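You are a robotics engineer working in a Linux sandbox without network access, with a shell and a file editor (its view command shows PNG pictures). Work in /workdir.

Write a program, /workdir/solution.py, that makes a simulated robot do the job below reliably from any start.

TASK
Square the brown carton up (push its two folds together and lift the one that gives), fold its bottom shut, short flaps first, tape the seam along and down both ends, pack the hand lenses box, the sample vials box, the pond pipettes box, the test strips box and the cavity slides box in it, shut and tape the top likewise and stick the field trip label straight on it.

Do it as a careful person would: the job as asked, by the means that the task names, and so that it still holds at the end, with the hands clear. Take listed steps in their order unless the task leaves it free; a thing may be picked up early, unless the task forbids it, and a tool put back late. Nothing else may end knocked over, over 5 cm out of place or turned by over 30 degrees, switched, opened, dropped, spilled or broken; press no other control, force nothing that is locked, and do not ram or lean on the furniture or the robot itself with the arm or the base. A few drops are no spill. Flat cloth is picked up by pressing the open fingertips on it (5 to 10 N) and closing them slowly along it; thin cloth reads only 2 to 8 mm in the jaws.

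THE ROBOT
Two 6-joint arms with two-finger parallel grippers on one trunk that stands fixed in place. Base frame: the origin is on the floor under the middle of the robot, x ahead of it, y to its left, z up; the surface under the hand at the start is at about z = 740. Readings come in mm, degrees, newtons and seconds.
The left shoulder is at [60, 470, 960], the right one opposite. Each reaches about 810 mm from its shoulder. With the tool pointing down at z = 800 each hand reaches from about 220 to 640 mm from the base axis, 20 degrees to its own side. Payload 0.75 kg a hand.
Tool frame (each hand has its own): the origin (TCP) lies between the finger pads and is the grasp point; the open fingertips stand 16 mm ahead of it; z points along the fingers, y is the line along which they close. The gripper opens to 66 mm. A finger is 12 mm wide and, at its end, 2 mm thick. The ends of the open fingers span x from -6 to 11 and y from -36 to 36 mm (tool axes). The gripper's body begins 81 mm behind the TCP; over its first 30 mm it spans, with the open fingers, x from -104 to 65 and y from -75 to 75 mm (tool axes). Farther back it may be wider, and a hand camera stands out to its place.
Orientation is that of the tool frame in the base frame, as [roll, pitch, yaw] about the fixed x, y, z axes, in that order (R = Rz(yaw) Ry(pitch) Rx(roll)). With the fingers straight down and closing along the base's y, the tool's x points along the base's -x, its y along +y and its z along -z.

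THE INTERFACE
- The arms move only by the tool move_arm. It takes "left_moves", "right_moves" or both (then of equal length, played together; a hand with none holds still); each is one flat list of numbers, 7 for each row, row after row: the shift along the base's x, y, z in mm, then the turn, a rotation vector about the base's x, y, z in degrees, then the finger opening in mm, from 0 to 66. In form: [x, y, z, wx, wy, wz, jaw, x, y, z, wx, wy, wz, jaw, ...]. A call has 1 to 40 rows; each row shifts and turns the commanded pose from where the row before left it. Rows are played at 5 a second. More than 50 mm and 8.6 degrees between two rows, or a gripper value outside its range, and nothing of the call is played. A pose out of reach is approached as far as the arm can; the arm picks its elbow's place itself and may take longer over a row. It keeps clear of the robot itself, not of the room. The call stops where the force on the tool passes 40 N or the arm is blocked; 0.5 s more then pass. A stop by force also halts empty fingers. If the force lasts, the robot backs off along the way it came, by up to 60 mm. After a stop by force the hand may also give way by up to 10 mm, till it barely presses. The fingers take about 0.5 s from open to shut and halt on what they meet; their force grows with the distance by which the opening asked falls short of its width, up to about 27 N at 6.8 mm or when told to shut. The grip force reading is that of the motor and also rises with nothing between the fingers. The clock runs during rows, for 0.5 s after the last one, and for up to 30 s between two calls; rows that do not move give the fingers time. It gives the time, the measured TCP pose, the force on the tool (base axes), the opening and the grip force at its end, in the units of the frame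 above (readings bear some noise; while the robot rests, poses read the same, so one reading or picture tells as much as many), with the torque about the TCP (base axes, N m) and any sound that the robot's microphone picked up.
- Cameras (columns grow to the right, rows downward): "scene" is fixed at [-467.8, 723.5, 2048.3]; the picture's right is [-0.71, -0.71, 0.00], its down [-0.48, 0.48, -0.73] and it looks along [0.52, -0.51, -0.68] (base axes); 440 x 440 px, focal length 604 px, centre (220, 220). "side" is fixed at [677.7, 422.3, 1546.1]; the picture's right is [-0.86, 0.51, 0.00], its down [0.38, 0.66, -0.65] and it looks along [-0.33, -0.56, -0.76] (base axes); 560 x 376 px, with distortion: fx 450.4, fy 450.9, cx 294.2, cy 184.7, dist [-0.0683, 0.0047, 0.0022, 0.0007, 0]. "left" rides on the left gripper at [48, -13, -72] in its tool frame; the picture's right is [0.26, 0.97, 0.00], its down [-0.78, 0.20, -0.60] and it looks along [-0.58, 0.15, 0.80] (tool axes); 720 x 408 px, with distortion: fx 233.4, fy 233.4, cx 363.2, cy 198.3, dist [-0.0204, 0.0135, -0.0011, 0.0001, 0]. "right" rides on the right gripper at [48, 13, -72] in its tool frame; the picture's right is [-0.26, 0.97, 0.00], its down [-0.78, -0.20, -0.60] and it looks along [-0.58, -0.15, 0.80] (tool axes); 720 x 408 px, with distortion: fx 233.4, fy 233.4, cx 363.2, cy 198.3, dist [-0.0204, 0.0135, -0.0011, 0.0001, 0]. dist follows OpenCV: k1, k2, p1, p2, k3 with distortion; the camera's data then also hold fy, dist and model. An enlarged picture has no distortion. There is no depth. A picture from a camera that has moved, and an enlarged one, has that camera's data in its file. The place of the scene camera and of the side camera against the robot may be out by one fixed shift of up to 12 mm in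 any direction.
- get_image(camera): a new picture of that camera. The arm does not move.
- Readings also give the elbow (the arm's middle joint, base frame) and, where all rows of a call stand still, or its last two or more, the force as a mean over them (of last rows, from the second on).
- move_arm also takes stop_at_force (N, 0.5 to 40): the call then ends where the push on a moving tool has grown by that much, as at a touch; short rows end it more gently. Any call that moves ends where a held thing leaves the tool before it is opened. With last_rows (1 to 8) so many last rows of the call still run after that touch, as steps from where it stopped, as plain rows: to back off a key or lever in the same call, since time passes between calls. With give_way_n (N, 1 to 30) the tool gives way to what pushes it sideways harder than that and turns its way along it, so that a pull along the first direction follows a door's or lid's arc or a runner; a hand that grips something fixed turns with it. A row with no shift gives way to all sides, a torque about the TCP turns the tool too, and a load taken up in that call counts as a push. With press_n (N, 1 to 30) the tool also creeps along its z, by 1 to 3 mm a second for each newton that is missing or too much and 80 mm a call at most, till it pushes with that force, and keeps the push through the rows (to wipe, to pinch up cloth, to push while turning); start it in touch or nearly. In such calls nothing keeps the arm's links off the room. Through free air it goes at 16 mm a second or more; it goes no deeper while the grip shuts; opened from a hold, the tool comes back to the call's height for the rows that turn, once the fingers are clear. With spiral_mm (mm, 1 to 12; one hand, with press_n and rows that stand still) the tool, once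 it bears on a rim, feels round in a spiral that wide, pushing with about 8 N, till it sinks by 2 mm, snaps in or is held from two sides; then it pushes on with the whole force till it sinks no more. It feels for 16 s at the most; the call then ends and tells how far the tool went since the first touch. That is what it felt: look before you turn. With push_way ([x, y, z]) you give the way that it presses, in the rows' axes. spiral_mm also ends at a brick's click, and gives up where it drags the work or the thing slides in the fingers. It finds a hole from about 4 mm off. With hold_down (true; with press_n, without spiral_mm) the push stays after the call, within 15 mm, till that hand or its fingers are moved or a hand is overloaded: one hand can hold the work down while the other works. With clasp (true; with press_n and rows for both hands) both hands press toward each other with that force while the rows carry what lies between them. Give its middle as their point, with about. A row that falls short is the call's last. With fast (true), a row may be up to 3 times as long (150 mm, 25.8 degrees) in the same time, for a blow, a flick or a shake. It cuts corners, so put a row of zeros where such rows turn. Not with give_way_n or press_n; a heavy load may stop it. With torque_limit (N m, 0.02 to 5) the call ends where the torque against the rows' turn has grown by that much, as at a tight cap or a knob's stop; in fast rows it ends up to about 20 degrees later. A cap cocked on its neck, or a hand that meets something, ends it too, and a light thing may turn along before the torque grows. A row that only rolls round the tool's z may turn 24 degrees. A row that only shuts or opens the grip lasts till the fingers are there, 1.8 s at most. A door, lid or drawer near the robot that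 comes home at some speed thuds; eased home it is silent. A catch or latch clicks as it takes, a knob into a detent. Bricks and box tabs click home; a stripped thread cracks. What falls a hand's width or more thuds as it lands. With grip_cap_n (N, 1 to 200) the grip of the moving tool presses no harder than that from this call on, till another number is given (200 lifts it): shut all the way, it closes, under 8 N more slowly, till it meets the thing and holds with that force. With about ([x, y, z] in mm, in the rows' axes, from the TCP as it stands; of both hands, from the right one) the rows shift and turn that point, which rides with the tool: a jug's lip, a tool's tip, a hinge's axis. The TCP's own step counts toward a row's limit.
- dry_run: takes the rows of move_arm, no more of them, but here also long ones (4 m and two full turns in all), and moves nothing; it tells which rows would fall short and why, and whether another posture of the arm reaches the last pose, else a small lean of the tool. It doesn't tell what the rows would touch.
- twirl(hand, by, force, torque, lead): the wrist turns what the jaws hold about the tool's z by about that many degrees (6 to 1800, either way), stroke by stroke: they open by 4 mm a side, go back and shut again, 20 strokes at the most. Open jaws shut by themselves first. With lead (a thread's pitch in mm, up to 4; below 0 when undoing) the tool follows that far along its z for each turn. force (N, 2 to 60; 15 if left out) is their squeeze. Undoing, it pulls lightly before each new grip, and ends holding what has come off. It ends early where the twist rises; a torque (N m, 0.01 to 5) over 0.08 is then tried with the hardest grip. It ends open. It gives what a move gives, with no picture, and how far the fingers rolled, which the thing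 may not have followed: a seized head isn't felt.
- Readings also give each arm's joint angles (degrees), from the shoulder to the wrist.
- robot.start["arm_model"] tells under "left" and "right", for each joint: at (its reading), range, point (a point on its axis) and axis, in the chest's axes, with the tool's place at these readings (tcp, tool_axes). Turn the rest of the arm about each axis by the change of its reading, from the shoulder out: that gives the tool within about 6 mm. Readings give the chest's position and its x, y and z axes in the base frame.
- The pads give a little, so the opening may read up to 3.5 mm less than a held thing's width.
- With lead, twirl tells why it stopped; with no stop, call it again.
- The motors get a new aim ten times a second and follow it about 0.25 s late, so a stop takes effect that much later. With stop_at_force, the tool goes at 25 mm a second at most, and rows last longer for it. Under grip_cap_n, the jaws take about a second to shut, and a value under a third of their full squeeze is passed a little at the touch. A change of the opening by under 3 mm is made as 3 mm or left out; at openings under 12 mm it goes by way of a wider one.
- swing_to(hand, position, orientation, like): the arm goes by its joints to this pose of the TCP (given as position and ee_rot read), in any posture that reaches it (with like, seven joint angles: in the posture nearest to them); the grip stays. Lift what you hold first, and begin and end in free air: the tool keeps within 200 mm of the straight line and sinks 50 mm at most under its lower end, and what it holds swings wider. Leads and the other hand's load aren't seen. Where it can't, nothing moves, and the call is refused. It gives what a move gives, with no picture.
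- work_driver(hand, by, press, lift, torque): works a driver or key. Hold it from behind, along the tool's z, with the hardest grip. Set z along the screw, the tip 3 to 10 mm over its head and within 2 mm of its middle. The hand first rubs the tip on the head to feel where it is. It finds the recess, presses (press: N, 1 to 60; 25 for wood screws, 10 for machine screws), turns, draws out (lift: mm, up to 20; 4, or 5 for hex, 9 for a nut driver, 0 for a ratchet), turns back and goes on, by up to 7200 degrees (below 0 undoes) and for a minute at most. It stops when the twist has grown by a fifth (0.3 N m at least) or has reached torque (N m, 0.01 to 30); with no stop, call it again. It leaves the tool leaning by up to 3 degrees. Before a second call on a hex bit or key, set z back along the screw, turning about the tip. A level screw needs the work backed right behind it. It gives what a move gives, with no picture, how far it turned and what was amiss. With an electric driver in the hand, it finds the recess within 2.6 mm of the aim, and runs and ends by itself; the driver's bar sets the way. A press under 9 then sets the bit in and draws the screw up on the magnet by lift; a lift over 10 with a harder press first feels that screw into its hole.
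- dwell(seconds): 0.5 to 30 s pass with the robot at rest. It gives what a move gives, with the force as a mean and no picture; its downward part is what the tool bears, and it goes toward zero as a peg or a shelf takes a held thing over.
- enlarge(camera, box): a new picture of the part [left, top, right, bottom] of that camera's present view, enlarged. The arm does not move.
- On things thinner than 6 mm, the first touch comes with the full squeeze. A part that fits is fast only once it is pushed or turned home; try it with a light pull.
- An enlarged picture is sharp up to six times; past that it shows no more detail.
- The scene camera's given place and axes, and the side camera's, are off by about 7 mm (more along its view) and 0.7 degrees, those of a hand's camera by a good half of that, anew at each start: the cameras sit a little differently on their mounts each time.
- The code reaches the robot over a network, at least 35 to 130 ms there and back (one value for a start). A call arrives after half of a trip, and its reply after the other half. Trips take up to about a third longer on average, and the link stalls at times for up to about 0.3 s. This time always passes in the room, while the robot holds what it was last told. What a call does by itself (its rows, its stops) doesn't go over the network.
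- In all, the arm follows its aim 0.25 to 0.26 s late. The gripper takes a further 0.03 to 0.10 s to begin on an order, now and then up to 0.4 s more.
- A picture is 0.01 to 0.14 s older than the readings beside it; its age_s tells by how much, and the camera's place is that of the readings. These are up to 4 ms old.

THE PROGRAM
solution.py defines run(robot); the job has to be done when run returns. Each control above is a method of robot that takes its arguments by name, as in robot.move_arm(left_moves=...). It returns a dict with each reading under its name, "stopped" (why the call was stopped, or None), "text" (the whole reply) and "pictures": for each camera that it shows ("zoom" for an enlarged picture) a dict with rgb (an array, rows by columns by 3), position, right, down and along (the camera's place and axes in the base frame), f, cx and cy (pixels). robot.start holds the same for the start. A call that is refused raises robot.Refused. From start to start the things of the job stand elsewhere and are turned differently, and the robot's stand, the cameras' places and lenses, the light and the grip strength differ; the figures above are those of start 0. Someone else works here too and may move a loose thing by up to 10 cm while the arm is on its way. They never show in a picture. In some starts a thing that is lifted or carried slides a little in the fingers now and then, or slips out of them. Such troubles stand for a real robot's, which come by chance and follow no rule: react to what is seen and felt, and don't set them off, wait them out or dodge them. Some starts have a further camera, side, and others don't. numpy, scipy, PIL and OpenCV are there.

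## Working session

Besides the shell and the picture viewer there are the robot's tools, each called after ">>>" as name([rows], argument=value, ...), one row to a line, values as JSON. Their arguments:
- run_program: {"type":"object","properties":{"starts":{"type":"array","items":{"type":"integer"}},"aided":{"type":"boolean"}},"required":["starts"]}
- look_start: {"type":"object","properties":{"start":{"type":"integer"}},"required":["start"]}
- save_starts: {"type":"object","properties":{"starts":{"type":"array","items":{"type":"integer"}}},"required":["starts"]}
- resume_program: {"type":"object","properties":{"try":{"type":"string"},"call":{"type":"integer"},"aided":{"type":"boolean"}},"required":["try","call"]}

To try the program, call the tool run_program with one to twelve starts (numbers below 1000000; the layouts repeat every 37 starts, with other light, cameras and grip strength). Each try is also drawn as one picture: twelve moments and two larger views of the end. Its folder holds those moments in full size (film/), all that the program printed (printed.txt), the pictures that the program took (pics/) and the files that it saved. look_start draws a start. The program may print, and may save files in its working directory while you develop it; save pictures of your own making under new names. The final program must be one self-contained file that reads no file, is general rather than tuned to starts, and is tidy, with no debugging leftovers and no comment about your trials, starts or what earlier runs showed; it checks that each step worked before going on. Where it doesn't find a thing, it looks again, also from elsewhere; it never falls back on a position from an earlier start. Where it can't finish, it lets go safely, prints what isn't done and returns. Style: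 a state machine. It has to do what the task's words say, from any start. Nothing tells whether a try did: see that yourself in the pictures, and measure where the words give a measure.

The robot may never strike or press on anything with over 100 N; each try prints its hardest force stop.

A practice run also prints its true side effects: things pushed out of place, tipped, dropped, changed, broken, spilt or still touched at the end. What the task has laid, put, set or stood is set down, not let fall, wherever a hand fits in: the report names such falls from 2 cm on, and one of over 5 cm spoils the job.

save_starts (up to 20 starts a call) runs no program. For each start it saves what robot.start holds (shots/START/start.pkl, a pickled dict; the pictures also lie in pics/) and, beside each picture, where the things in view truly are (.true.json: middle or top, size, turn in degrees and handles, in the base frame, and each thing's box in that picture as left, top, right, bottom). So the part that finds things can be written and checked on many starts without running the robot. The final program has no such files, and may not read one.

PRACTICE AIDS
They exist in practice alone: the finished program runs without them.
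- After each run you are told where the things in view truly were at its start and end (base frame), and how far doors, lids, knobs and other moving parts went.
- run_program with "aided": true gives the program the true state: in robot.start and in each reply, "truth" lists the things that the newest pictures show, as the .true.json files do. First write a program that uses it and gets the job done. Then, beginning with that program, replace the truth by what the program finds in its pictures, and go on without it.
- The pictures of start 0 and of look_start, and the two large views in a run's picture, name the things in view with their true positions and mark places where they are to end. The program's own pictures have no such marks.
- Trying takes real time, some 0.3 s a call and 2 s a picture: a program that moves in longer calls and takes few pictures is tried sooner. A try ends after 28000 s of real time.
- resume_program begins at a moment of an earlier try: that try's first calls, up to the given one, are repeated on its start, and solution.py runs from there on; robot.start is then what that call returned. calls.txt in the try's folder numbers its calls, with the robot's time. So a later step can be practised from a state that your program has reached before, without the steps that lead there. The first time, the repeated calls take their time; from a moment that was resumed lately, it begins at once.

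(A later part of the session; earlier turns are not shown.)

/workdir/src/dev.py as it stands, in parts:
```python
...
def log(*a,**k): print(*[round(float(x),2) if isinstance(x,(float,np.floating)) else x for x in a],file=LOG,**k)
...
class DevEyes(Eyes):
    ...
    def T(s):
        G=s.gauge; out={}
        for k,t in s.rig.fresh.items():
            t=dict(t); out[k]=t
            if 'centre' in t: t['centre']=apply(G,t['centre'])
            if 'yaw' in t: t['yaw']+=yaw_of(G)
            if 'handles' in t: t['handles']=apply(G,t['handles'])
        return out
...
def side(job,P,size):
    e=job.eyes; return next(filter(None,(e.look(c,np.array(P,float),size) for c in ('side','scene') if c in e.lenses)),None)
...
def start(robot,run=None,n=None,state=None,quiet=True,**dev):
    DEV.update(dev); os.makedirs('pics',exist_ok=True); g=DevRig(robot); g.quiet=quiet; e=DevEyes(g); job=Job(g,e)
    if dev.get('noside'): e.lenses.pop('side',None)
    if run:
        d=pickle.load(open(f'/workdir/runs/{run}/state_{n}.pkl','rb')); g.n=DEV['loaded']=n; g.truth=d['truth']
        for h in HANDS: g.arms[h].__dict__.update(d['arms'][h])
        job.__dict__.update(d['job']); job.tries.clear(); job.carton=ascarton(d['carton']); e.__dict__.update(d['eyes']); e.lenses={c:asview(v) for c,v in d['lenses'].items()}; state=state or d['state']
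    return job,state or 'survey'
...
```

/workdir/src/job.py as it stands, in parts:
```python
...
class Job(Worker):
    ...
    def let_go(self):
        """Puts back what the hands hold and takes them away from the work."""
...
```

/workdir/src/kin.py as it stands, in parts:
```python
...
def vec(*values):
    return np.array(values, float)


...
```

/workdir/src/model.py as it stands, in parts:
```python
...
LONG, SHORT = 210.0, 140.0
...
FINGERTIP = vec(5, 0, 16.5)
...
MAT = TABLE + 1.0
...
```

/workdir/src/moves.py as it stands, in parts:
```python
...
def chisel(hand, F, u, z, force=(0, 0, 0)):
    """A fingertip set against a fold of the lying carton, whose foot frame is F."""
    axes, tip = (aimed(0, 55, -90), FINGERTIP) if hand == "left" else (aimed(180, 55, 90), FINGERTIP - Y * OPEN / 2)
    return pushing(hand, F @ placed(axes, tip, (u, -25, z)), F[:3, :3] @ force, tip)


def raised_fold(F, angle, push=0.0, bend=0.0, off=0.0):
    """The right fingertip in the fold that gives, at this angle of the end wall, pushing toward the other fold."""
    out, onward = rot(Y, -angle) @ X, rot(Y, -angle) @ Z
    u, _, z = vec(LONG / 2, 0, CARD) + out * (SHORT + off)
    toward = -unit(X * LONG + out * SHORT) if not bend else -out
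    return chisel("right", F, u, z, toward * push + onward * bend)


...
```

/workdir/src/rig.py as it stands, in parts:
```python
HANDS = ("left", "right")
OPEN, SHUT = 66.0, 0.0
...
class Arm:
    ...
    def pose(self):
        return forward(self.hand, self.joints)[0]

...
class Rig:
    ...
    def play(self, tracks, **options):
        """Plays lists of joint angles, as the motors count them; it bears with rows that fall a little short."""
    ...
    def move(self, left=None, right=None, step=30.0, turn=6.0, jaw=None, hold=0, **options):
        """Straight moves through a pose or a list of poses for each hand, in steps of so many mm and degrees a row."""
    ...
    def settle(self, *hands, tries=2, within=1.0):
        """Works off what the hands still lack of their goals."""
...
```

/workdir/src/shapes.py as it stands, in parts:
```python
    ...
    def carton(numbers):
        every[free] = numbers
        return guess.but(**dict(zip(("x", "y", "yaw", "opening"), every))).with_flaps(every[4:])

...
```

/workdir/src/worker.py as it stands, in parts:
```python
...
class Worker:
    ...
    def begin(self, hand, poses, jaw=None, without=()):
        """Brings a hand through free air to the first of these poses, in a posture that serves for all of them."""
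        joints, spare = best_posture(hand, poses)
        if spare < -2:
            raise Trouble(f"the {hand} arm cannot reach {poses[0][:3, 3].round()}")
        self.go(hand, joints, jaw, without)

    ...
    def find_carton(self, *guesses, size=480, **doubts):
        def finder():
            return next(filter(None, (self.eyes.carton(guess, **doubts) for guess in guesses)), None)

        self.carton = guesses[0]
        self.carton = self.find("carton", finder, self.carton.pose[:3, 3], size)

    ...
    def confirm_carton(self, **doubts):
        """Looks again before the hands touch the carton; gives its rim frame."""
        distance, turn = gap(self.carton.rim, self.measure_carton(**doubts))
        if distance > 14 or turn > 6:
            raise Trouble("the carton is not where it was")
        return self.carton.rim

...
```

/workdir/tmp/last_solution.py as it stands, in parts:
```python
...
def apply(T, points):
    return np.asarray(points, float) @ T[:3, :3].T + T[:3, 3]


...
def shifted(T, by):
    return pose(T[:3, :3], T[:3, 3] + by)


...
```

```bash
cd /workdir && for s in 3724 3730 3716 3735; do echo "### $s"; awk '/== open_carton/{f=1} f' runs/149_start$s/log.txt | grep -v "^   C\|PEEK" | sed -n 4,13p | cut -c1-190; done; grep -h "span" runs/14[0-6]_start*/log.txt | cut -c1-80 | head -40; sed -n '/def run(self/,$p' src/job.py
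```

```text
### 3724
115 t156 l p[339.3   6.4 760.5] e[-1.3  0.8 -2.1] F[-4.  5.  3.] w0.0 r p[ 312.6 -361.9  778.4] e[-3.1  1.5 -3. ] F[-4. -0.  3.] w66.1 
116 t158 l p[340.5   5.9 756. ] e[ 2.8 -3.6  9.7] F[-7. 11. 19.] w0.0 r p[ 316.2 -364.1  774.7] e[ 2.3 -0.3  3.1] F[-9. -6. 30.] w63.5 
117 t160 l p[338.6  -0.8 756.3] e[-1.4  1.5 -1.2] F[-5.  8.  7.] w0.0 r p[ 316.1 -354.8  781.4] e[-0.1  0.6 -1.7] F[-3. -0.  3.] w66.1 
118 t161 l p[340.7  -4.2 756.9] e[ 0.7 -1.8 -0.7] F[-6.  6.  3.] w0.0 r p[ 315.2 -355.2  780.8] e[-1.   0.2 -2.4] F[-1.  1. -2.] w66.1 
119 t162 l p[340.1  -4.3 756.6] e[ 0.  -1.9 -1. ] F[ 2. -3. -1.] w0.0 r p[ 314.3 -355.2  780.8] e[-1.9  0.2 -2.3] F[ 2.  0. -7.] w66.1 
120 t164 l p[336.3 -10.  756.2] e[ 6.2  8.4 -5.3] F[-8. 15.  5.] w0.0 r p[ 316.8 -348.9  781.9] e[ 1.9 -6.1 -2.1] F[ 1. -7. -5.] w66.1 
121 t165 r p[ 318.2 -348.4  801.3] e[ 4.  -8.9 -2.2] F[ 2. -5. -7.] w66.1 
   span 347.67 347.85122 t168 l p[337.  -10.5 756.7] e[ 30.   27.  -14.1] F[-0. 18. -3.] w0.0 r p[ 319.  -347.3  812.5] e[  9.1 -19.7  -2.4] F[  1. -18.  -4.] w66.1 
123 t170 r p[ 318.8 -331.3  850.1] e[  8.7 -16.7  -1. ] F[ -1. -17.   1.] w66.1 
 10.6 3.03 5.69
### 3730
127 t170 l p[333.4   4.  760.8] e[-1.2 -1.4 -1.7] F[-4.  4.  5.] w0.0 r p[ 323.8 -365.5  778.8] e[-2.2 -1.1 -2.6] F[ 1. -0.  4.] w66.0 
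128 t172 l p[334.4   5.8 753.4] e[ 2.7 -3.5  7. ] F[-4.  6. 13.] w0.0 r p[ 324.1 -366.4  774.8] e[-0.1 -1.5  3.4] F[-8. -5. 29.] w64.3 
129 t174 l p[333.8  -2.4 755. ] e[-0.6  0.2  0. ] F[-6.  8.  8.] w0.0 r p[ 324.1 -357.   782.4] e[-2.2 -0.5 -0.9] F[-0. -1.  3.] w66.0 
130 t175 l p[333.9  -2.5 755. ] e[-0.5  0.2  0.1] F[-4.  8.  8.] w0.0 r p[ 323.7 -357.   782.1] e[-2.6 -0.5 -1.2] F[-6. -1.  3.] w66.0 
131 t176 r p[ 325.4 -356.   782.8] e[-0.8  0.5 -0.5] F[-4. -1.  1.] w66.0 
132 t178 l p[329.8 -11.7 755. ] e[ 4.   6.5 -4.1] F[-4. 12.  6.] w0.0 r p[ 327.3 -350.3  782.9] e[ 3.  -7.  -1.2] F[-2. -7.  4.] w66.0 
133 t179 r p[ 327.9 -349.1  802.5] e[ 4.5 -9.2 -1.1] F[ 3. -8. -7.] w66.0 
   span 346.87 346.8134 t182 l p[331.2 -12.8 756.1] e[ 25.9  23.6 -12.6] F[ 2. 14. -3.] w0.0 r p[ 326.9 -346.5  812.7] e[  8.6 -19.5  -2. ] F[ -1. -17.  -4.] w66.0 
135 t184 r p[ 327.6 -331.   851.4] e[  9.7 -17.1   0.6] F[  0. -13.   1.] w66.0 
 12.56 0.4 5.85
### 3716
251 t279 l p[355.4   5.5 760. ] e[-2.1 -1.1 -2.5] F[-5.  7.  4.] w0.0 r p[ 359.8 -363.8  780.7] e[-1.3 -0.5 -0.7] F[ 0. -1.  4.] w65.9 
252 t281 l p[356.8   3.9 756.9] e[ 2.4 -6.6 10.8] F[-6.  7. 15.] w0.0 r p[ 359.  -364.8  774.9] e[ 0.1 -1.1  4. ] F[-7. -2. 21.] w64.5 
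253 t283 l p[357.7   0.1 757.6] e[ 0.2  1.5 -0.8] F[-5.  5.  5.] w0.0 r p[ 359.2 -354.9  783.7] e[-1.8  0.4  0.4] F[-0. -1.  2.] w65.9 
254 t284 l p[356.8  -1.1 758. ] e[-0.7  0.3 -0.4] F[-5.  7.  5.] w0.0 r p[ 360.1 -354.4  784.2] e[-1.   0.9  0.8] F[-3. -0.  4.] w65.9 
255 t285 l p[357.6  -2.2 757.8] e[ 0.1 -0.8 -0.6] F[-6.  7.  5.] w0.0 r p[ 359.5 -354.9  782.3] e[-1.5  0.4 -1.1] F[-4. -1.  5.] w65.9 
256 t287 l p[355.1  -9.  757.5] e[ 6.1  8.5 -5.1] F[-7. 14.  5.] w0.0 r p[ 359.8 -347.2  782. ] e[ 1.6 -6.7 -2.1] F[-2. -6.  4.] w65.9 
257 t288 r p[ 359.8 -346.5  801.9] e[ 2.6 -9.9 -1.6] F[ 2. -6. -8.] w65.9 
   span 346.54 346.71258 t291 l p[355.3 -10.6 758.4] e[ 27.4  26.2 -14. ] F[ 4. 11. -7.] w0.0 r p[ 359.8 -343.8  812.6] e[  8.9 -23.2  -1.9] F[  0. -15.  -6.] w65.9 
259 t293 r p[ 360.1 -328.5  850.9] e[ 10.4 -20.9   0.5] F[ -2. -13.  -1.] w65.9 
 12.9 3.89 5.89
### 3735
156 t200 l p[338.8   6.2 760.2] e[ 1.7 -0.4 -2.3] F[-3.  5.  4.] w0.0 r p[ 312.1 -362.9  779.1] e[-1.8 -0.3 -2.4] F[-0.  0.  2.] w65.9 
157 t202 l p[337.9   6.  753. ] e[ 3.7 -4.5  6.5] F[-3.  4. 10.] w0.0 r p[ 312.6 -364.2  773.2] e[ 0.4 -1.2  1.6] F[-8. -5. 28.] w63.8 
158 t204 l p[336.3   0.2 753.3] e[-0.2  1.6 -1.2] F[-6.  9.  8.] w0.0 r p[ 312.9 -354.9  780. ] e[-1.5 -0.3 -1.7] F[-1. -0.  4.] w65.9 
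159 t205 l p[337.4  -1.9 753.3] e[ 0.8 -0.5 -1.2] F[-6.  8.  5.] w0.0 r p[ 312.7 -355.   779.9] e[-1.7 -0.4 -1.8] F[-4.  0.  1.] w65.9 
160 t206 l p[337.6  -3.6 754.7] e[ 1.  -2.2  0.2] F[ 2. -2.  1.] w0.0 r p[ 313.2 -354.1  780.1] e[-1.2  0.5 -1.6] F[-2. -1. -0.] w65.9 
161 t208 l p[336.4  -6.6 753.5] e[ 9.5 10.7 -4.9] F[-8. 18.  8.] w0.0 r p[ 315.4 -350.7  780.1] e[ 2.4 -8.7 -2.5] F[-3. -8. -2.] w65.9 
162 t209 r p[ 317.6 -349.4  800.8] e[  5.2 -10.6  -1.3] F[ -2. -10.  -6.] w65.9 
   span 353.23 353.03163 t212 l p[338.4  -7.  754.7] e[ 33.9  29.2 -13.1] F[ 4. 16. -3.] w0.0 r p[ 317.8 -346.1  813. ] e[  9.8 -19.   -0.4] F[ -0. -18.  -4.] w66.1 
164 t214 r p[ 318.4 -330.9  850.6] e[ 10.2 -17.    1. ] F[ -0. -16.   1.] w65.9 
 12.63 -0.0 4.25
   span 348.88 348.71 10.85 3.73 4.94
   span 355.14 355.27 12.14 -0.91 3.45
   span 348.18 348.35 11.96 0.99 4.78
   span 350.29 350.14 12.07 1.32 4.44
   span 348.99 348.75 12.64 2.55 3.46
   span 351.13 351.32 12.49 2.4 6.86
   span 348.92 349.14 11.51 1.27 6.59
   span 352.23 351.27 12.96 -1.74 3.79
   span 348.37 348.38 11.88 1.21 5.92
   span 350.21 350.02 11.66 -0.06 5.6
   span 348.82 348.63 12.22 2.63 4.12
   span 349.09 349.14 12.54 3.13 6.71
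   span 348.81 346.69 12.75 1.37 6.64
   span 349.77 349.81 11.5 0.41 4.84
   span 348.8 349.02 10.51 1.73 6.71
   span 350.37 350.18 12.9 2.47 6.72
   span 346.29 346.36 12.22 1.22 6.07
   span 348.92 348.55 12.14 3.45 4.72
   span 348.71 348.83 12.15 -0.3 6.49
    def run(self, state="survey"):
        while state:
            mark(self, state)  # dev
            try:
                state = getattr(self, state)()
            except (Trouble, ValueError, IndexError, ArithmeticError, cv2.error) as trouble:
                print(f"{state}: {trouble}")
                failed(self, state, trouble)  # dev
                self.tries[state, len(self.done)] += 1
                tired = self.tries[state, len(self.done)] >= MOST_TRIES
                state = None if state == "give_up" else "give_up" if tired else "take_stock"
        undone = [step for step in STEPS if step not in self.done]
        print("Not done: " + ", ".join(undone) if undone else "The job is done.")

    # After a step that has not worked

    def let_go(self):
        """Puts back what the hands hold and takes them away from the work."""
        for hand in HANDS[::-1]:
            if self.label_plan and self.label_plan[0] == hand:
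                continue
            if hand in self.carried:
                self.return_box(hand)
            elif hand == "right" and self.hang is not None:
                self.return_gun()
            else:
                self.draw_back(hand)
            self.busy.discard(hand)
            if hand == "right":
                with contextlib.suppress(Trouble):
                    self.park(hand)
        self.rig.adrift.update(HANDS)
        self.park(*HANDS)

    def give_up(self):
        self.let_go()

    def take_stock(self):
        """Looks how things stand and picks the state to go on with."""
        self.let_go()
        if self.edge is None:
            return "survey"
        guesses = [self.carton.but(stance=stance) for stance in self.stances]
        guesses += [guess.opened(angle) for guess in guesses if guess.stance == "lying" for angle in (2.0, 35.0, 82.0)]
        doubts = dict(flaps=0.0) if "tape the top" in self.done else dict(opening=25.0, flaps=25.0)
        self.find_carton(*guesses, size=560, **doubts)
        middle = self.carton.pose[:3, 3]
        for hand in sorted(set(HANDS) - self.busy):
            any(self.look_out(hand, T) for T in lookouts(hand, middle))
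        self.eyes.glance(middle, 560)
        self.carton = self.eyes.carton(self.carton, **doubts) or self.carton
        if self.stances[:2] == ["upright", "bottom up"] and self.carton.stance == "upright":
            unturned = self.carton.but(stance="bottom up")
            self.carton = self.carton if "the seam" in self.eyes.bare_places(unturned) else unturned
        self.park(*HANDS)
        self.stances, flaps, end = [self.carton.stance], self.carton.upper, self.carton.end
        for name in list(self.boxes):
            self.find_box(name)
        if self.label_plan:
            return "lay_label"
        if self.gun_place is not None:
            return "recover_gun"
        if self.carton.stance == "lying":
            return "clear_site"
        if self.misplaced():
            return "bring_back"
        if self.unchecked_tape:
            return "check_tape"
        if f"tape the {end}" in self.done:
            if end == "bottom":
                return "turn_upright"
            return "fetch_label" if self.stuck is None else "check_label"
        if end == "top" and self.boxes:
            return "splay_flaps"
        if f"fold the {end} shut" in self.done or min(flaps["near"], flaps["far"]) > 35:
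            return "hold_flaps"
        if flaps["near"] > 25:
            return "fold_near_flap"
        return "brace_carton" if end == "bottom" else "fold_short_flaps"

    def misplaced(self):
        """Whether the carton stands too far from its site; after several failed steps, less will do."""
        carton, stage = self.carton, len(self.done)
        distance, turn = gap(carton.pose, carton.but(**self.site(carton.stance)).pose)
        slack = 1.0 if sum(count for (_, at), count in self.tries.items() if at == stage) < 3 else 0.45
        shutting = f"tape the {carton.end}" not in self.done and not (carton.end == "top" and self.boxes)
        beyond = shutting and best_posture("left", [holding_down(carton.rim, 12, 0, -12 * Z)])[1] < 1
        return self.tries["bring_back", stage] < 3 and (distance > 35 * slack or turn > 12 * slack or beyond)

    def bring_back(self):
        self.tries["bring_back", len(self.done)] += 1
        self.make_room()
        grip, dip = ((20, 0, 13), 12) if self.carton.end == "top" else ((0, 0, 0), -12)
        self.carry_carton(self.carton.but(**self.site(self.carton.stance)), grip, (dip, dip), 0)
        return "take_stock"

    def find_fallen_gun(self, point):
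        self.eyes.seen = []
        for _ in itertools.islice((T for T in lookouts("right", point) if self.look_out("right", T)), 2):
            self.eyes.glance(point, 640, keep=True)
        self.gun = self.find("gun", lambda: self.eyes.fallen_gun(self.carton.blocks()), point, 640, fresh=False)

    def topple_gun(self):
        """Takes a gun that stands on its edge by the handle, and tips it over onto its plate."""
        G, ways = self.gun, []
        along, foot = np.cross(G[:3, 2], Z), apply(G, (38, 9, -27)) * (1, 1, 0) + TABLE * Z
        for side, lean in itertools.product((1, -1), (0, 20, -20)):
            T = placed(rot(G[:3, 2], lean) @ frame(-Z, x=side * along), PINCH, apply(G, GUN_GRIP))
            tipped = [placed(rot(along, angle), foot, foot) @ T for angle in (16, 32, 48)]
            ways.append([T @ pose(None, -back * Z) for back in (110, 40, 0)] + tipped + [tipped[-1] @ pose(None, -90 * Z)])
        way = max(ways, key=lambda way: min(best_posture("right", way)[1], 10))
        self.take_handle(way, FULL_GRIP_N, 34.0)
        self.rig.move(right=way[3:6], step=10, turn=4, hold=1)
        self.rig.grip("right", OPEN)
        self.rig.move(right=way[6], step=12)

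    def hoist_gun(self):
        """Lifts a gun that lies flat, either way up, with a light grip till it hangs from the jaws."""
        up = np.sign(self.gun[2, 2])
        hang = vec(-90 * up, 0, 0, 0, 5 * up - 5)
        T = self.gun @ inverse(gun_in_hand(*hang))
        top = placed(T[:3, :3], PINCH, SHOULDER["right"] * (1, 1, 0) + 400 * heading(bearing("right", T[:3, 3])) + (TABLE + 290) * Z)
        self.take_handle([shifted(T, z * Z) for z in (110, 40, 2)] + [top], GUN_SWING_N)
        self.gun, self.hang = self.gun_place, hang * (0.25, 1, 1, 1, 1)
        self.rig.move(right=[shifted(T, 60 * Z), top], step=12, hold=3)
        self.rig.grip("right", SHUT, rows=6, grip_cap_n=FULL_GRIP_N)
        self.watch_gun(unsure=True)

    def recover_gun(self):
        """Sees to it that the gun lies in its place again, also if it has slipped from the jaws."""
        for _ in range(4):
            self.eyes.glance(self.gun_place[:3, 3], 400)
            if self.gun_is_back(self.eyes.level_thing("gun", self.gun_place)):
                return "take_stock"
            self.find_fallen_gun((self.gun[:3, 3] + vec(430, -400, TABLE)) / 2)
            self.find_fallen_gun(self.gun[:3, 3])
            log("   fallen", self.gun[:3, 3], yaw_of(self.gun), self.gun[:3, 2], self.eyes.last.hits, self.eyes.last.share)  # dev
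            if self.gun_is_back(self.gun):
                return "take_stock"
            if abs(self.gun[2, 2]) < 0.5:
                self.topple_gun()
            else:
                self.hoist_gun()
                self.return_gun()
        raise Trouble("the gun is not back in its place")

    # The flat carton

    def survey(self):
        """Looks round with both hands, calibrates the arms and cameras from that, and finds all the things."""
        rig, eyes = self.rig, self.eyes
        eyes.seen = []
        for postures in zip(*SURVEY.values()):
            rig.sweep({hand: [vec(*joints)] for hand, joints in zip(SURVEY, postures)}, hold=1)
            eyes.seen += [eyes.look(hand) for hand in HANDS]
        eyes.calibrate_hands()
        self.park(*HANDS)
        middle, flat = vec(400, -150, TABLE), Carton("lying", 0, 0, -90, 2.0)
        self.carton = self.find("carton", lambda: eyes.carton(flat, anywhere=True), middle, 600, fresh=False)
        for name in BOXES:
            self.find_box(name, fresh=False)
        self.gun, self.label = self.find_level("gun", None, fresh=False), self.find_level("label", None, fresh=False)
        mat = self.find("mat", lambda: eyes.mat(self.carton), middle, 600, fresh=False)
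        self.edge = mat[0, 3] - 178
        card = panel_blocks(self.carton)
        parts = [("card", card, []), ("mat", moved(MAT_TOP, mat), card), ("white", moved(LABEL_WHITE, self.label), []),
                 ("red", moved(GUN_HANDLE + GUN_HUB, self.gun), moved(GUN_ROLL, self.gun))]
        parts += [(name, *(moved(blocks, T) for blocks in box_looks(BOXES[name]))) for name, T in self.boxes.items()]
        boxes = np.mean([T[:3, 3] for T in self.boxes.values()], axis=0)
        eyes.calibrate_fixed(parts, [self.carton.pose[:3, 3], self.gun[:3, 3], boxes])
        return "clear_site"

    def site(self, stance):
        """Where both arms can work on the carton, between the table's edge and the label's feeder."""
        x = max(322.0, self.edge + 90)
        feeder = apply(self.label, [(-62, -27, 0), (62, -27, 0)])[:, 0].min()
        if stance == "lying":
            return dict(stance=stance, yaw=-90.0, x=min(x + 25, feeder - 130), y=-195.0)
        if stance == "bottom up":
            return dict(stance=stance, yaw=-90.0, x=x, y=-157 - 0.2 * (x - 322))
        x = max(x, np.clip(feeder - 155, 310 if "tape the top" in self.done else 350, 370))
        return dict(stance=stance, yaw=-91.5, x=x, y=-163 - 0.24 * max(self.edge - 228, 0) if self.boxes else -146.0)
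< truncated lines 246-819 >
            G, back = G @ pose(None, -rearward * X), max(G[0, 3] - 370, 60)
            return [*(lifting_gun(G, 0, lift=z) for z in (110, 40, 2)), *(lifting_gun(G, a, a / 3) for a in range(10, 61, 10)),
                    lifting_gun(G, 60, 20, 32), *(lifting_gun(G, 60, lean, 110, back) for lean in (24, 32, 40, 48))]

        rig, poses = self.rig, self.aim_at_gun(way)
        self.take_handle(poses, GUN_SWING_N)
        self.gun_place, self.hang = self.gun, vec(14, 0, 0, 0, 0)
        rig.move(right=poses[3:9], step=20, turn=3)
        rig.move(right=poses[9], step=5)
        rig.move(right=poses[10], step=12, turn=2)
        for T in poses[11:]:
            rig.move(right=T, turn=1.5, hold=3)
            self.watch_gun(unsure=True)
            if self.hang[0] > 17:
                break
        rig.grip("right", SHUT, rows=6, grip_cap_n=FULL_GRIP_N)
        self.watch_gun()

    def fetch_gun(self):
        for rearward in (4, 8, 6):
            self.lift_gun(rearward)
            if 12 < self.hang[0] < 33:
                return "tape_left_wall"
            self.return_gun()
        raise Trouble("the gun does not hang well in the jaws")

    def gun_at(self, u, z, rake, push=0.0, way=0.0):
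        """The gun with its roller at (u, z), and its push: toward the right, turned down by `way` degrees."""
        B = self.carton.rim
        force = B[:3, :3] @ rot(Y, way) @ X * (push + self.firmer * (push > 0))
        return shifted(gun_on_seam(B, u, z, rake), self.aside * B[:3, 1]), force

    def roll(self, *stops, step=8, braced=False):
        """Takes the roller through such stops, and trims the commands that follow by what it misses of the last."""
        rig, B = self.rig, self.carton.rim
        guns = [self.gun_at(*stop) for stop in stops]
        against = [bracing(B, force=np.linalg.norm(force)) for _, force in guns] if braced else None
        rig.move(left=against, right=[carrying_gun(shifted(G, self.trim), self.hold, force) for G, force in guns],
                 step=step, turn=4, hold=1)
        (G, force), roller = guns[-1], apply(self.hold, GUN_ROLLER)
        miss = apply(holding_gun(G, self.hold, force), roller) - apply(rig.right.pose, roller)
        log("   miss", B[:3, :3].T @ miss, B[:3, :3].T @ self.trim, self.firmer, end=" ")  # dev
        trace_gun(self, stops[-1], B)  # dev
        miss -= force * (miss @ force) / max(force @ force, 1e-6)
        if np.linalg.norm(miss) > 22:
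            raise Trouble("something holds the tape gun up")
        self.trim = np.clip(self.trim + 0.7 * miss, -14, 14)

    def lay_tape(self, *stops, **how):
        """Rolls to each stop, and presses harder at the last one till the tape is heard to take."""
        self.rig.sounds.clear()
        DEV["heard"] = 0  # dev
        for stop in stops:
            self.roll(stop, **how)
        while "rip" not in self.rig.sounds and self.firmer < 3:
            self.firmer += 1
            self.roll(stops[-1], **how)
        return "rip" in self.rig.sounds

    def hover(self, *stops, **how):
        """Takes the roller through free air, and trims its place at the last stop."""
        self.firmer = min(self.tries["check_tape", len(self.done)], 2)
        self.roll(*stops, **how)
        self.roll(stops[-1])

    def tape_left_wall(self):
        """Sets the roller on the left wall, rolls it up and sets it on the seam."""
        rig, end, top = self.rig, ROLLER_END, ROLLER_TOP
        self.trim = 25 * self.carton.rim[:3, 1]
        over = [self.gun_at(*stop) for stop in ((190, 55, 62), (0, 70, 55), (-90, 60, 55))]
        rig.move(right=[carrying_gun(shifted(G, self.trim), self.hold, force) for G, force in over], step=24, turn=4)
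        self.trim = np.zeros(3)
        self.roll((-end - 25, 25, 64), (-end - 22, -20, 78), step=24)
        self.watch_gun(unsure=True)
        B = self.confirm_carton(flaps=0.0)
        self.hover((-end - 10, -46, 83), step=10)
        if self.carton.end == "bottom":
            rig.move(left=holding_down(B, 12, 0, vec(-2, 0, -19)))
        self.lay_tape((-end, -46, 83, 6), step=3)
        self.roll((-end, -46, 83, 6))
        self.lay_tape((-end, -28, 81, 6), step=4)
        self.lay_tape((-end, -21, 80, 6), (-end, -6, 78, 6), step=4)
        self.roll((-end - 3, 0, 78), (-end - 2, top + 6, 77), (-106, top + 9, 76), step=6)
        for self.aside in dict.fromkeys((self.aside, 7, -7, 0)):
            self.hover((-91, top + 8, 75), step=6)
            if self.lay_tape((-90, top, 75, 9, 90), step=4):
                break
        else:
            raise Trouble("the tape does not take on the seam")
        self.watch_gun()
        u, w, z = apply(inverse(self.measure_carton(flaps=0.0)) @ rig.right.pose @ gun_in_hand(*self.hang), GUN_ROLLER)
        log("   roller", u, w, z)  # dev
        if u < -106 or abs(w) > 16 or z > top + 10:
            raise Trouble("the roller does not stand on the seam")
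        return "tape_seam"

    def tape_seam(self):
        """Rolls the tape along the seam, while the left hand holds the carton beside it."""
        rig, B = self.rig, self.carton.rim
        dip = next((dip for dip in (21.5, 23.5, 25.5, 27.5) if self.clear_of_body("left", beside_seam(B, dip, 0, 11))), 29.5)
        log("   dip", dip)  # dev
        rig.move(left=[holding_down(B, 12, 0, -3 * Z), holding_down(B, 12, 20), beside_seam(B, dip, 25), beside_seam(B, dip, 0, 11)],
                 step=12, hold=1)
        for u, rake, push in ((-65, 67, 10), (-40, 58, 10), (-10, 48, 9.5), (20, 39, 9), (48, 29, 9), (74, 18, 8)):
            self.lay_tape((u, ROLLER_TOP, rake, push, 90))
        rig.move(left=[beside_seam(B, dip, 0, 3), beside_seam(B, dip, 45)])
        return "tape_right_wall"

    def tape_right_wall(self):
        """Rolls the tape to the seam's end and down the right wall, and cuts it there; the left hand backs the carton."""
        rig, end, top = self.rig, ROLLER_END, ROLLER_TOP
        self.begin("left", [bracing(self.carton.rim, off, z) for off, z in ((25, 60), (0, 0))], SHUT)
        self.watch_gun()
        B = self.confirm_carton(flaps=0.0)
        rig.move(left=[bracing(B, 20), bracing(B, 3)], step=15)
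        self.lay_tape((97, top, 13, 8, 90), step=5)
        self.hover((100, top + 3, 12), (end + 2, top + 2, 12), (end + 9, top - 4, 12), step=6)
        self.roll((end + 8, -15, 13), step=6)
        self.lay_tape((end, -29, 16, 7, 180), step=3, braced=True)
        self.lay_tape((end, -51, 24, 7, 180), step=4, braced=True)
        for stop in ((end, -52, 40, 6, 180), (end, -54, 54, 4.5, 180), (end + 2, -54, 62, 4, 180)):
            self.roll(stop, braced=True)
        rig.move(left=bracing(B, 8), right=carrying_gun(gun_on_seam(B, end + 12, -52, 60), self.hold, 0 * Z), step=5)
        rig.move(left=[bracing(B, 20), bracing(B, 30, 60)], step=15, turn=4,
                 right=[carrying_gun(gun_on_seam(B, *stop), self.hold, 0 * Z) for stop in ((end + 30, -50, 60), (end + 60, 20, 70))])
        self.busy.clear()
        self.unchecked_tape = True
        return "put_gun_back"

    def return_gun(self):
        """Takes the gun away from the carton and lays it where it was, if it is still in the jaws."""
        rig, G = self.rig, self.gun
        lean = max(self.hang[0] + 20, 20)
        first = 90 + self.hang[0] - lean

        def lowering(angle, lift=0.0):
            T = lifting_gun(G, angle, lean * angle / first, lift)
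            return shifted(T, -G[:3, :3] @ rot(Y, angle) @ vec(self.hang[3], 0, self.hang[4]))

        if clearance(apply(rig.right.goal @ self.hold, GUN_SKIN), self.things("gun")) < 25:
            with contextlib.suppress(Trouble):
                rig.move(right=shifted(rig.right.goal, 70 * Z), step=12)
        if abs(rig.right.width - 22) < 4:
            self.begin("right", [lowering(first, 70), lowering(first), lowering(0)], without=["gun"])
            rig.move(right=lowering(first, 14), step=16)
            rig.move(right=[lowering(a, 4) for a in np.linspace(first, 0, 8)], step=14, hold=1)
            rig.settle("right", tries=1, within=3.0)
            rig.grip("right", 45)
            rig.move(right=lowering(0, 110))
        self.hang = None
        self.load.pop("right", None)

    def gun_is_back(self, G):
        if G is not None and np.all(np.less(gap(G, self.gun_place), (30, 15))):
            self.gun, self.gun_place = G, None
        return self.gun_place is None

    def put_gun_back(self):
        self.return_gun()
        self.eyes.glance(self.gun[:3, 3], 400)
        return "check_tape" if self.gun_is_back(self.eyes.level_thing("gun", self.gun)) else "take_stock"

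    def check_tape(self):
        """Looks at both end walls and at the seam between them."""
        self.park("left")
        self.eyes.seen = []
        for hand in HANDS:
            self.begin(hand, [facing_end_wall(hand, self.carton.rim)], OPEN)
            self.eyes.glance(self.carton.rim[:3, 3], 360, keep=True)
        self.carton = self.eyes.carton(self.carton, flaps=0.0, doubt=5.0) or self.carton
        bare, self.unchecked_tape = self.eyes.bare_places(self.carton), False
        if bare:
            raise Trouble("there is no tape on " + ", ".join(bare))
        self.done.add(f"tape the {self.carton.end}")
        return "turn_upright" if self.carton.end == "bottom" else "fetch_label"

    # The label

    def plan_label(self):
        """A hand, a grip and a side of the seam that serve at the feeder and on the carton."""
        B, fingers = self.carton.rim, hand_skin(LABEL_JAW)
        at_feeder, at_carton = self.things("label"), self.things()
        for grip in label_grips():
            taking = [round_label(self.label, grip, 45), round_label(self.label, grip), holding_label(self.label, grip, 85, 45)]
            if min(clearance(apply(T, fingers), at_feeder) for T in taking) < 3:
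                continue
            for hand, w in itertools.product(HANDS[::-1], (34, -34)):
                L = label_place(B, hand, w)
                laying = [holding_label(L, grip, 100), holding_label(L, grip), holding_label(L, grip, 40, 50)]
                pressing = [on_label(OTHER[hand], L, y, z) for y, z in ((90, 60), (-6, 0))]
                if (min(best_posture(*way)[1] for way in ((hand, taking), (hand, laying), (OTHER[hand], pressing))) > 3
                        and clearance(apply(laying[1], HAND_SKIN), at_carton) > 5):
                    return hand, grip, w
        raise Trouble("no hand can take the label")

    def fetch_label(self):
        """Pinches the end of the label that stands out from the feeder, and peels the label off."""
        rig = self.rig
        self.park(*HANDS)
        self.label = before = self.find_level("label", self.label)
        hand, grip, w = self.plan_label()
        log("   label plan", hand, w, grip[0], grip[1][:3, 2] * 10)  # dev
        self.begin(hand, [round_label(before, grip, back) for back in (45, 0)], LABEL_JAW)
        self.busy.add(hand)
        self.label = L = self.find_level("label", before)
        if gap(before, L)[0] > 14:
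            raise Trouble("the label is not where it was")
        rig.move(**{hand: [round_label(L, grip, back) for back in (20, 0)]}, step=8, hold=1)
        rig.settle(hand)
        rig.move(**{hand: holding_label(L, grip, 2)}, jaw={hand: 14}, step=4, hold=1)
        rig.grip(hand, SHUT, grip_cap_n=FULL_GRIP_N)
        peek_label(self, hand)  # dev
        rig.move(**{hand: [holding_label(L, grip, *at) for at in ((15, 2), (45, 20), (85, 45))]}, step=8)
        self.eyes.glance(L[:3, 3], 300)
        if self.eyes.label_at(L) is not None:
            raise Trouble("the label is still on the feeder")
        self.label_plan, self.load[hand] = (hand, grip, w), apply(inverse(grip[1]), skin(-LABEL_HALF - 12 * Z, LABEL_HALF))
        return "lay_label"

    def lay_label(self):
        """Lays the label on the carton, far end first."""
        rig, (hand, grip, w) = self.rig, self.label_plan
        L, other = label_place(self.carton.rim, hand, w), OTHER[hand]
        self.busy.add(hand)
        self.begin(hand, [holding_label(L, grip, height) for height in (100, 0)])
        self.begin(other, [on_label(other, L, y, z) for y, z in ((90, 60), (-6, 0))], SHUT)
        L = label_place(self.confirm_carton(flaps=0.0), hand, w)
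        pinch = self.find("label", lambda: self.eyes.label_in_hand(hand, grip[1]), rig.arms[hand].pose[:3, 3], 260)
        grip = grip[0], pinch
        self.begin(other, [on_label(other, L, y, z) for y, z in ((90, 60), (-6, 0))], SHUT)
        rig.move(**{hand: holding_label(L, grip, 75)}, step=10, hold=1)
        rig.settle(hand)
        rig.move(**{hand: [holding_label(L, grip, height) for height in (60, 45, 30, 15, 3)]}, step=4, hold=1)
        self.label_plan = hand, grip, w
        peek_label(self, hand)  # dev
        return "press_label"

    def dab(self, hand, L, places):
        for y in places:
            self.rig.move(**{hand: [self.rig.arms[hand].goal if y == places[0] else on_label(hand, L, y + 8, 10),
                                    on_label(hand, L, y, 10)]}, step=12)
            self.rig.move(**{hand: on_label(hand, L, y, force=8)}, step=5, hold=2)

    def press_label(self):
        """The other hand presses the label on and holds it while the fingers come free; they then press their end on."""
        rig, (hand, grip, w) = self.rig, self.label_plan
        L, other = label_place(self.carton.rim, hand, w), OTHER[hand]
        self.label_plan, self.stuck = None, inverse(self.carton.rim) @ L
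        del self.load[hand]
        self.dab(other, L, (42, 26, 10, -5))
        rig.grip(hand, 12)
        rig.move(**{hand: [holding_label(L, grip, 1, back) for back in (8, 36)]}, step=3, hold=1)
        rig.move(**{hand: holding_label(L, grip, 40, 50)}, step=8)
        peek_label(self, hand)  # dev
        rig.move(**{other: [on_label(other, L, -5, 10), on_label(other, L, 60, 60)]}, step=12)
        self.busy.clear()
        self.park(other)
        self.begin(hand, [on_label(hand, L, -10, z) for z in (50, 0)], SHUT)
        self.dab(hand, L, (-10, -26, -42))
        rig.move(**{hand: [on_label(hand, L, -42, z) for z in (10, 60)]}, step=12)
        return "check_label"

    def check_label(self):
        self.park(*HANDS)
        B = self.measure_carton(flaps=0.0)
        L = self.find("label", lambda: self.eyes.label_at(B @ self.stuck), B[:3, 3], 300)
        log("   label on carton", apply(inverse(B), L[:3, 3]), wrap(yaw_of(L) - yaw_of(B), 90))  # dev
        if abs(wrap(yaw_of(L) - yaw_of(B), 90)) < 5:
            self.done.add("stick the label on straight")
        return "tidy_up"

    def tidy_up(self):
        """Slides the gun back to its place, if it had to make way."""
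        if np.linalg.norm(self.gun_shift) > 20:
            self.slide_gun(-self.gun_shift)
            self.park("right")
        if np.linalg.norm(self.gun_shift) > 25:
            raise Trouble("the gun is not back in its place")
        self.done.add("put the tape gun back")
```

```bash
cd /workdir && grep -rn "heights = \|heights=" old exp 2>/dev/null | cut -c1-200 | sort | uniq | head -20; grep -n "^MAT\b\|^MAT =\|MAT, \|^FINGERTIP\|MOST_TRIES =" src/*.py | head; grep -l "did not give\|sprung back" runs/1[1-4]*_start*/printed.txt | tr '\n' ' '; echo; grep -c "== open_carton" runs/1[1-4]*_start*/log.txt | awk -F: '{s+=$2; n+=($2>0)} END{print s,n}'
```

```text
old/final_147.py:1953:        heights = ((1.5, 4.5), (1.0, 4.5), (1.5, 4.0), (1.0, 5.0))[self.tries["open_carton", 0] % 4]
old/src_ctx10a/job.py:174:        heights = ((1.5, 4.5), (1.0, 4.5), (1.5, 4.0), (1.0, 5.0))[self.tries["open_carton", 0] % 4]
old/src_ctx11a/job.py:185:        heights = ((1.5, 4.5), (1.0, 4.5), (1.5, 4.0), (1.0, 5.0))[self.tries["open_carton", 0] % 4]
old/src_ctx12a/job.py:185:        heights = ((1.5, 4.5), (1.0, 4.5), (1.5, 4.0), (1.0, 5.0))[self.tries["open_carton", 0] % 4]
old/src_ctx13a/job.py:185:        heights = ((1.5, 4.5), (1.0, 4.5), (1.5, 4.0), (1.0, 5.0))[self.tries["open_carton", 0] % 4]
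old/src_ctx14a/job.py:198:        heights = ((1.5, 4.5), (1.0, 4.5), (1.5, 4.0), (1.0, 5.0))[self.tries["open_carton", 0] % 4]
old/src_ctx15/job.py:258:        heights = ((1.5, 4.5), (1.0, 4.5), (1.5, 4.0), (1.0, 5.0))[self.tries["open_carton", 0] % 4]
old/src_ctx16a/job.py:258:        heights = ((1.5, 4.5), (1.0, 4.5), (1.5, 4.0), (1.0, 5.0))[self.tries["open_carton", 0] % 4]
old/src_ctx17a/job.py:258:        heights = ((1.5, 4.5), (1.0, 4.5), (1.5, 4.0), (1.0, 5.0))[self.tries["open_carton", 0] % 4]
old/src_ctx17b/job.py:258:        heights = ((1.5, 4.5), (1.0, 4.5), (1.5, 4.0), (1.0, 5.0))[self.tries["open_carton", 0] % 4]
old/src_ctx9/job.py:170:        heights = ((1.5, 4.5), (2.5, 6.0), (0.5, 3.0), (1.5, 4.5))[self.tries["open_carton", 0] % 4]
src/job.py:5:MOST_TRIES = 6
src/job.py:272:        log("", flat - span(), FL[2, 3] - MAT, FR[2, 3] - MAT)  # dev
src/model.py:15:FINGERTIP = vec(5, 0, 16.5)
src/model.py:18:MAT = TABLE + 1.0
runs/147_start3709/printed.txt runs/148_start3724/printed.txt runs/148_start3730/printed.txt 
49 47
```

```bash
cd /workdir && cat tools/mk.sh; ls -t exp | head -5; cat exp/drop.py | head -30; cat src/main.py
```

```text
#!/bin/bash
# build dev solution.py: mk.sh 'python args for start()'  or  mk.sh exp/X.py
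cd /workdir/src; cat head.py kin.py rig.py view.py room.py model.py moves.py sight.py shapes.py eyes.py worker.py job.py dev.py > ../solution.py; cd ..
if [ -f "$1" ]; then cat "$1" >> solution.py; else printf 'def run(robot):\n    play(*start(robot,%s))\n' "$1" >> solution.py; fi
python3 -c "import ast;ast.parse(open('solution.py').read())"; python3 -m pyflakes solution.py 2>/dev/null | grep undefined
drop.py
slow.py
s2.py
s1.py
o1.py
def run(robot):
    job,state=start(robot,'123_start6',297,stop='take_stock',halt=3)
    g=job.rig; job.gun_place=job.gun; job.unchecked_tape=True
    for k,(roll,yaw,at,ang) in enumerate([(-90,-10,(470,-560),25),(90,-5,(440,-580),15)]):
        if job.gun_place is not None and k: break
        if k: job.lift_gun(4)
        for dang in (0,10,20,30):
            G=pose(rot(Z,yaw)@rot(Y,ang+dang)@rot(X,roll),(*at,0)); G=shifted(G,Z*(TABLE+0-apply(G,GUN_SKIN)[:,2].min()))
            T=G@inverse(job.hold)
            if best_posture('right',[shifted(T,90*Z),T])[1]>0 and apply(T,HAND_SKIN)[:,2].min()>TABLE+25: break
        try: job.begin('right',[shifted(T,90*Z),T],without=['gun']); g.move(right=T,step=12,hold=2)
        except Trouble as t: log('no',t); job.return_gun(); continue
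        g.grip('right',66); g.grip('right',66)
        g.move(right=shifted(T,-90*T[:3,2]))
        job.let_go()
        side(job,(440,-520,760),500); log('DROPPED',dang,job.eyes.T().get('red tape gun'))
        play(job,'recover_gun')
        side(job,(440,-520,760),500); log(job.eyes.T().get('red tape gun'))


def run(robot):
    rig = Rig(robot)
    Job(rig, Eyes(rig)).run()
```

```bash
cd /workdir && cat > exp/open.py <<'EOF'
def run(robot):
    job,state=start(robot,stop='open_carton',halt=8)
    play(job,state); rig=job.rig
    left_end, right_end = -LONG / 2, LONG / 2 + SHORT
    tips = {"left": FINGERTIP, "right": FINGERTIP - Y * OPEN / 2}
    tip=lambda hand: apply(rig.arms[hand].pose, tips[hand])
    span=lambda: np.linalg.norm(tip("left") - tip("right"))
    N=lambda h: round(float(np.linalg.norm(rig.arms[h].force)))
    trials=[(l,r) for r in (4.5,2.5,6.5) for l in (3.5,1.5,5.0,2.5)]
    for heights in trials:
        try:
            F=job.carton.foot
            job.begin("right", [chisel("right", F, right_end + 14, 45)] + [raised_fold(F, a) for a in (0, 45, 90, 135)], OPEN)
            job.begin("left", [chisel("left", F, left_end - 14, z) for z in (45, 0)], SHUT)
            job.confirm_carton(); F=job.carton.foot; ajar=0
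            rig.move(left=chisel("left", F, left_end - 14, 8), right=chisel("right", F, right_end + 14, 8), step=15)
            rig.move(left=chisel("left", F, left_end - 14, 0, -6 * Z), right=chisel("right", F, right_end + 14, 0, -6 * Z), step=4, hold=1)
            z0=[tip(h)[2] for h in HANDS]
            FL, FR = (shifted(F, Z * (tip(hand)[2] - MAT + height)) for hand, height in zip(HANDS, heights))
            rig.move(left=[chisel("left", FL, left_end - 12, 3), chisel("left", FL, left_end - 6, 0)],
                     right=[raised_fold(FR, ajar + 1, off=12), raised_fold(FR, ajar, off=6)], step=4, hold=1)
            rig.settle(*HANDS, within=0.6); n1=N('left'); z1=vec(*[tip(h)[2] for h in HANDS])-z0
            rig.move(left=chisel("left", FL, left_end + 1, 0, X * 6), right=raised_fold(FR, ajar, 6, off=-1), step=3, hold=1)
            flat=span(); n2=N('left'); z2=vec(*[tip(h)[2] for h in HANDS])-z0
            rig.move(right=raised_fold(FR, ajar + 6, 8, off=-1), step=5)
            s2=span()
            if s2>LONG+SHORT-12:
                rig.move(left=chisel("left", FL, left_end, 0, X * 20), right=raised_fold(FR, ajar + 9, 20), step=4, hold=1)
            z3=vec(*[tip(h)[2] for h in HANDS])-z0
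            side(job,job.carton.pose[:3,3],500); T=job.eyes.T()
            log('TRIAL',heights,'F',n1,n2,N('left'),N('right'),'z',z1,z2,z3,'span',flat,s2,span(),'open',[T[k+' wall']['now'] for k in ('left','right') if k+' wall' in T][:1],'z',T.get('brown carton',{}).get('centre',[0,0,0])[2])
            if s2>LONG+SHORT-12: rig.move(left=chisel("left", FL, left_end, 0, X * 6), right=raised_fold(FR, 1, 6), step=5)
            rig.move(left=[chisel("left", FL, left_end - 14, 3),chisel("left", F, left_end - 14, 45)], right=[raised_fold(FR, 1, off=14),chisel("right", F, right_end + 14, 45)], step=10)
        except Trouble as t:
            log('TRIAL',heights,'TROUBLE',t); job.let_go(); job.find_carton(job.carton)
EOF
tools/mk.sh exp/open.py; echo ok
```

```text
ok
```

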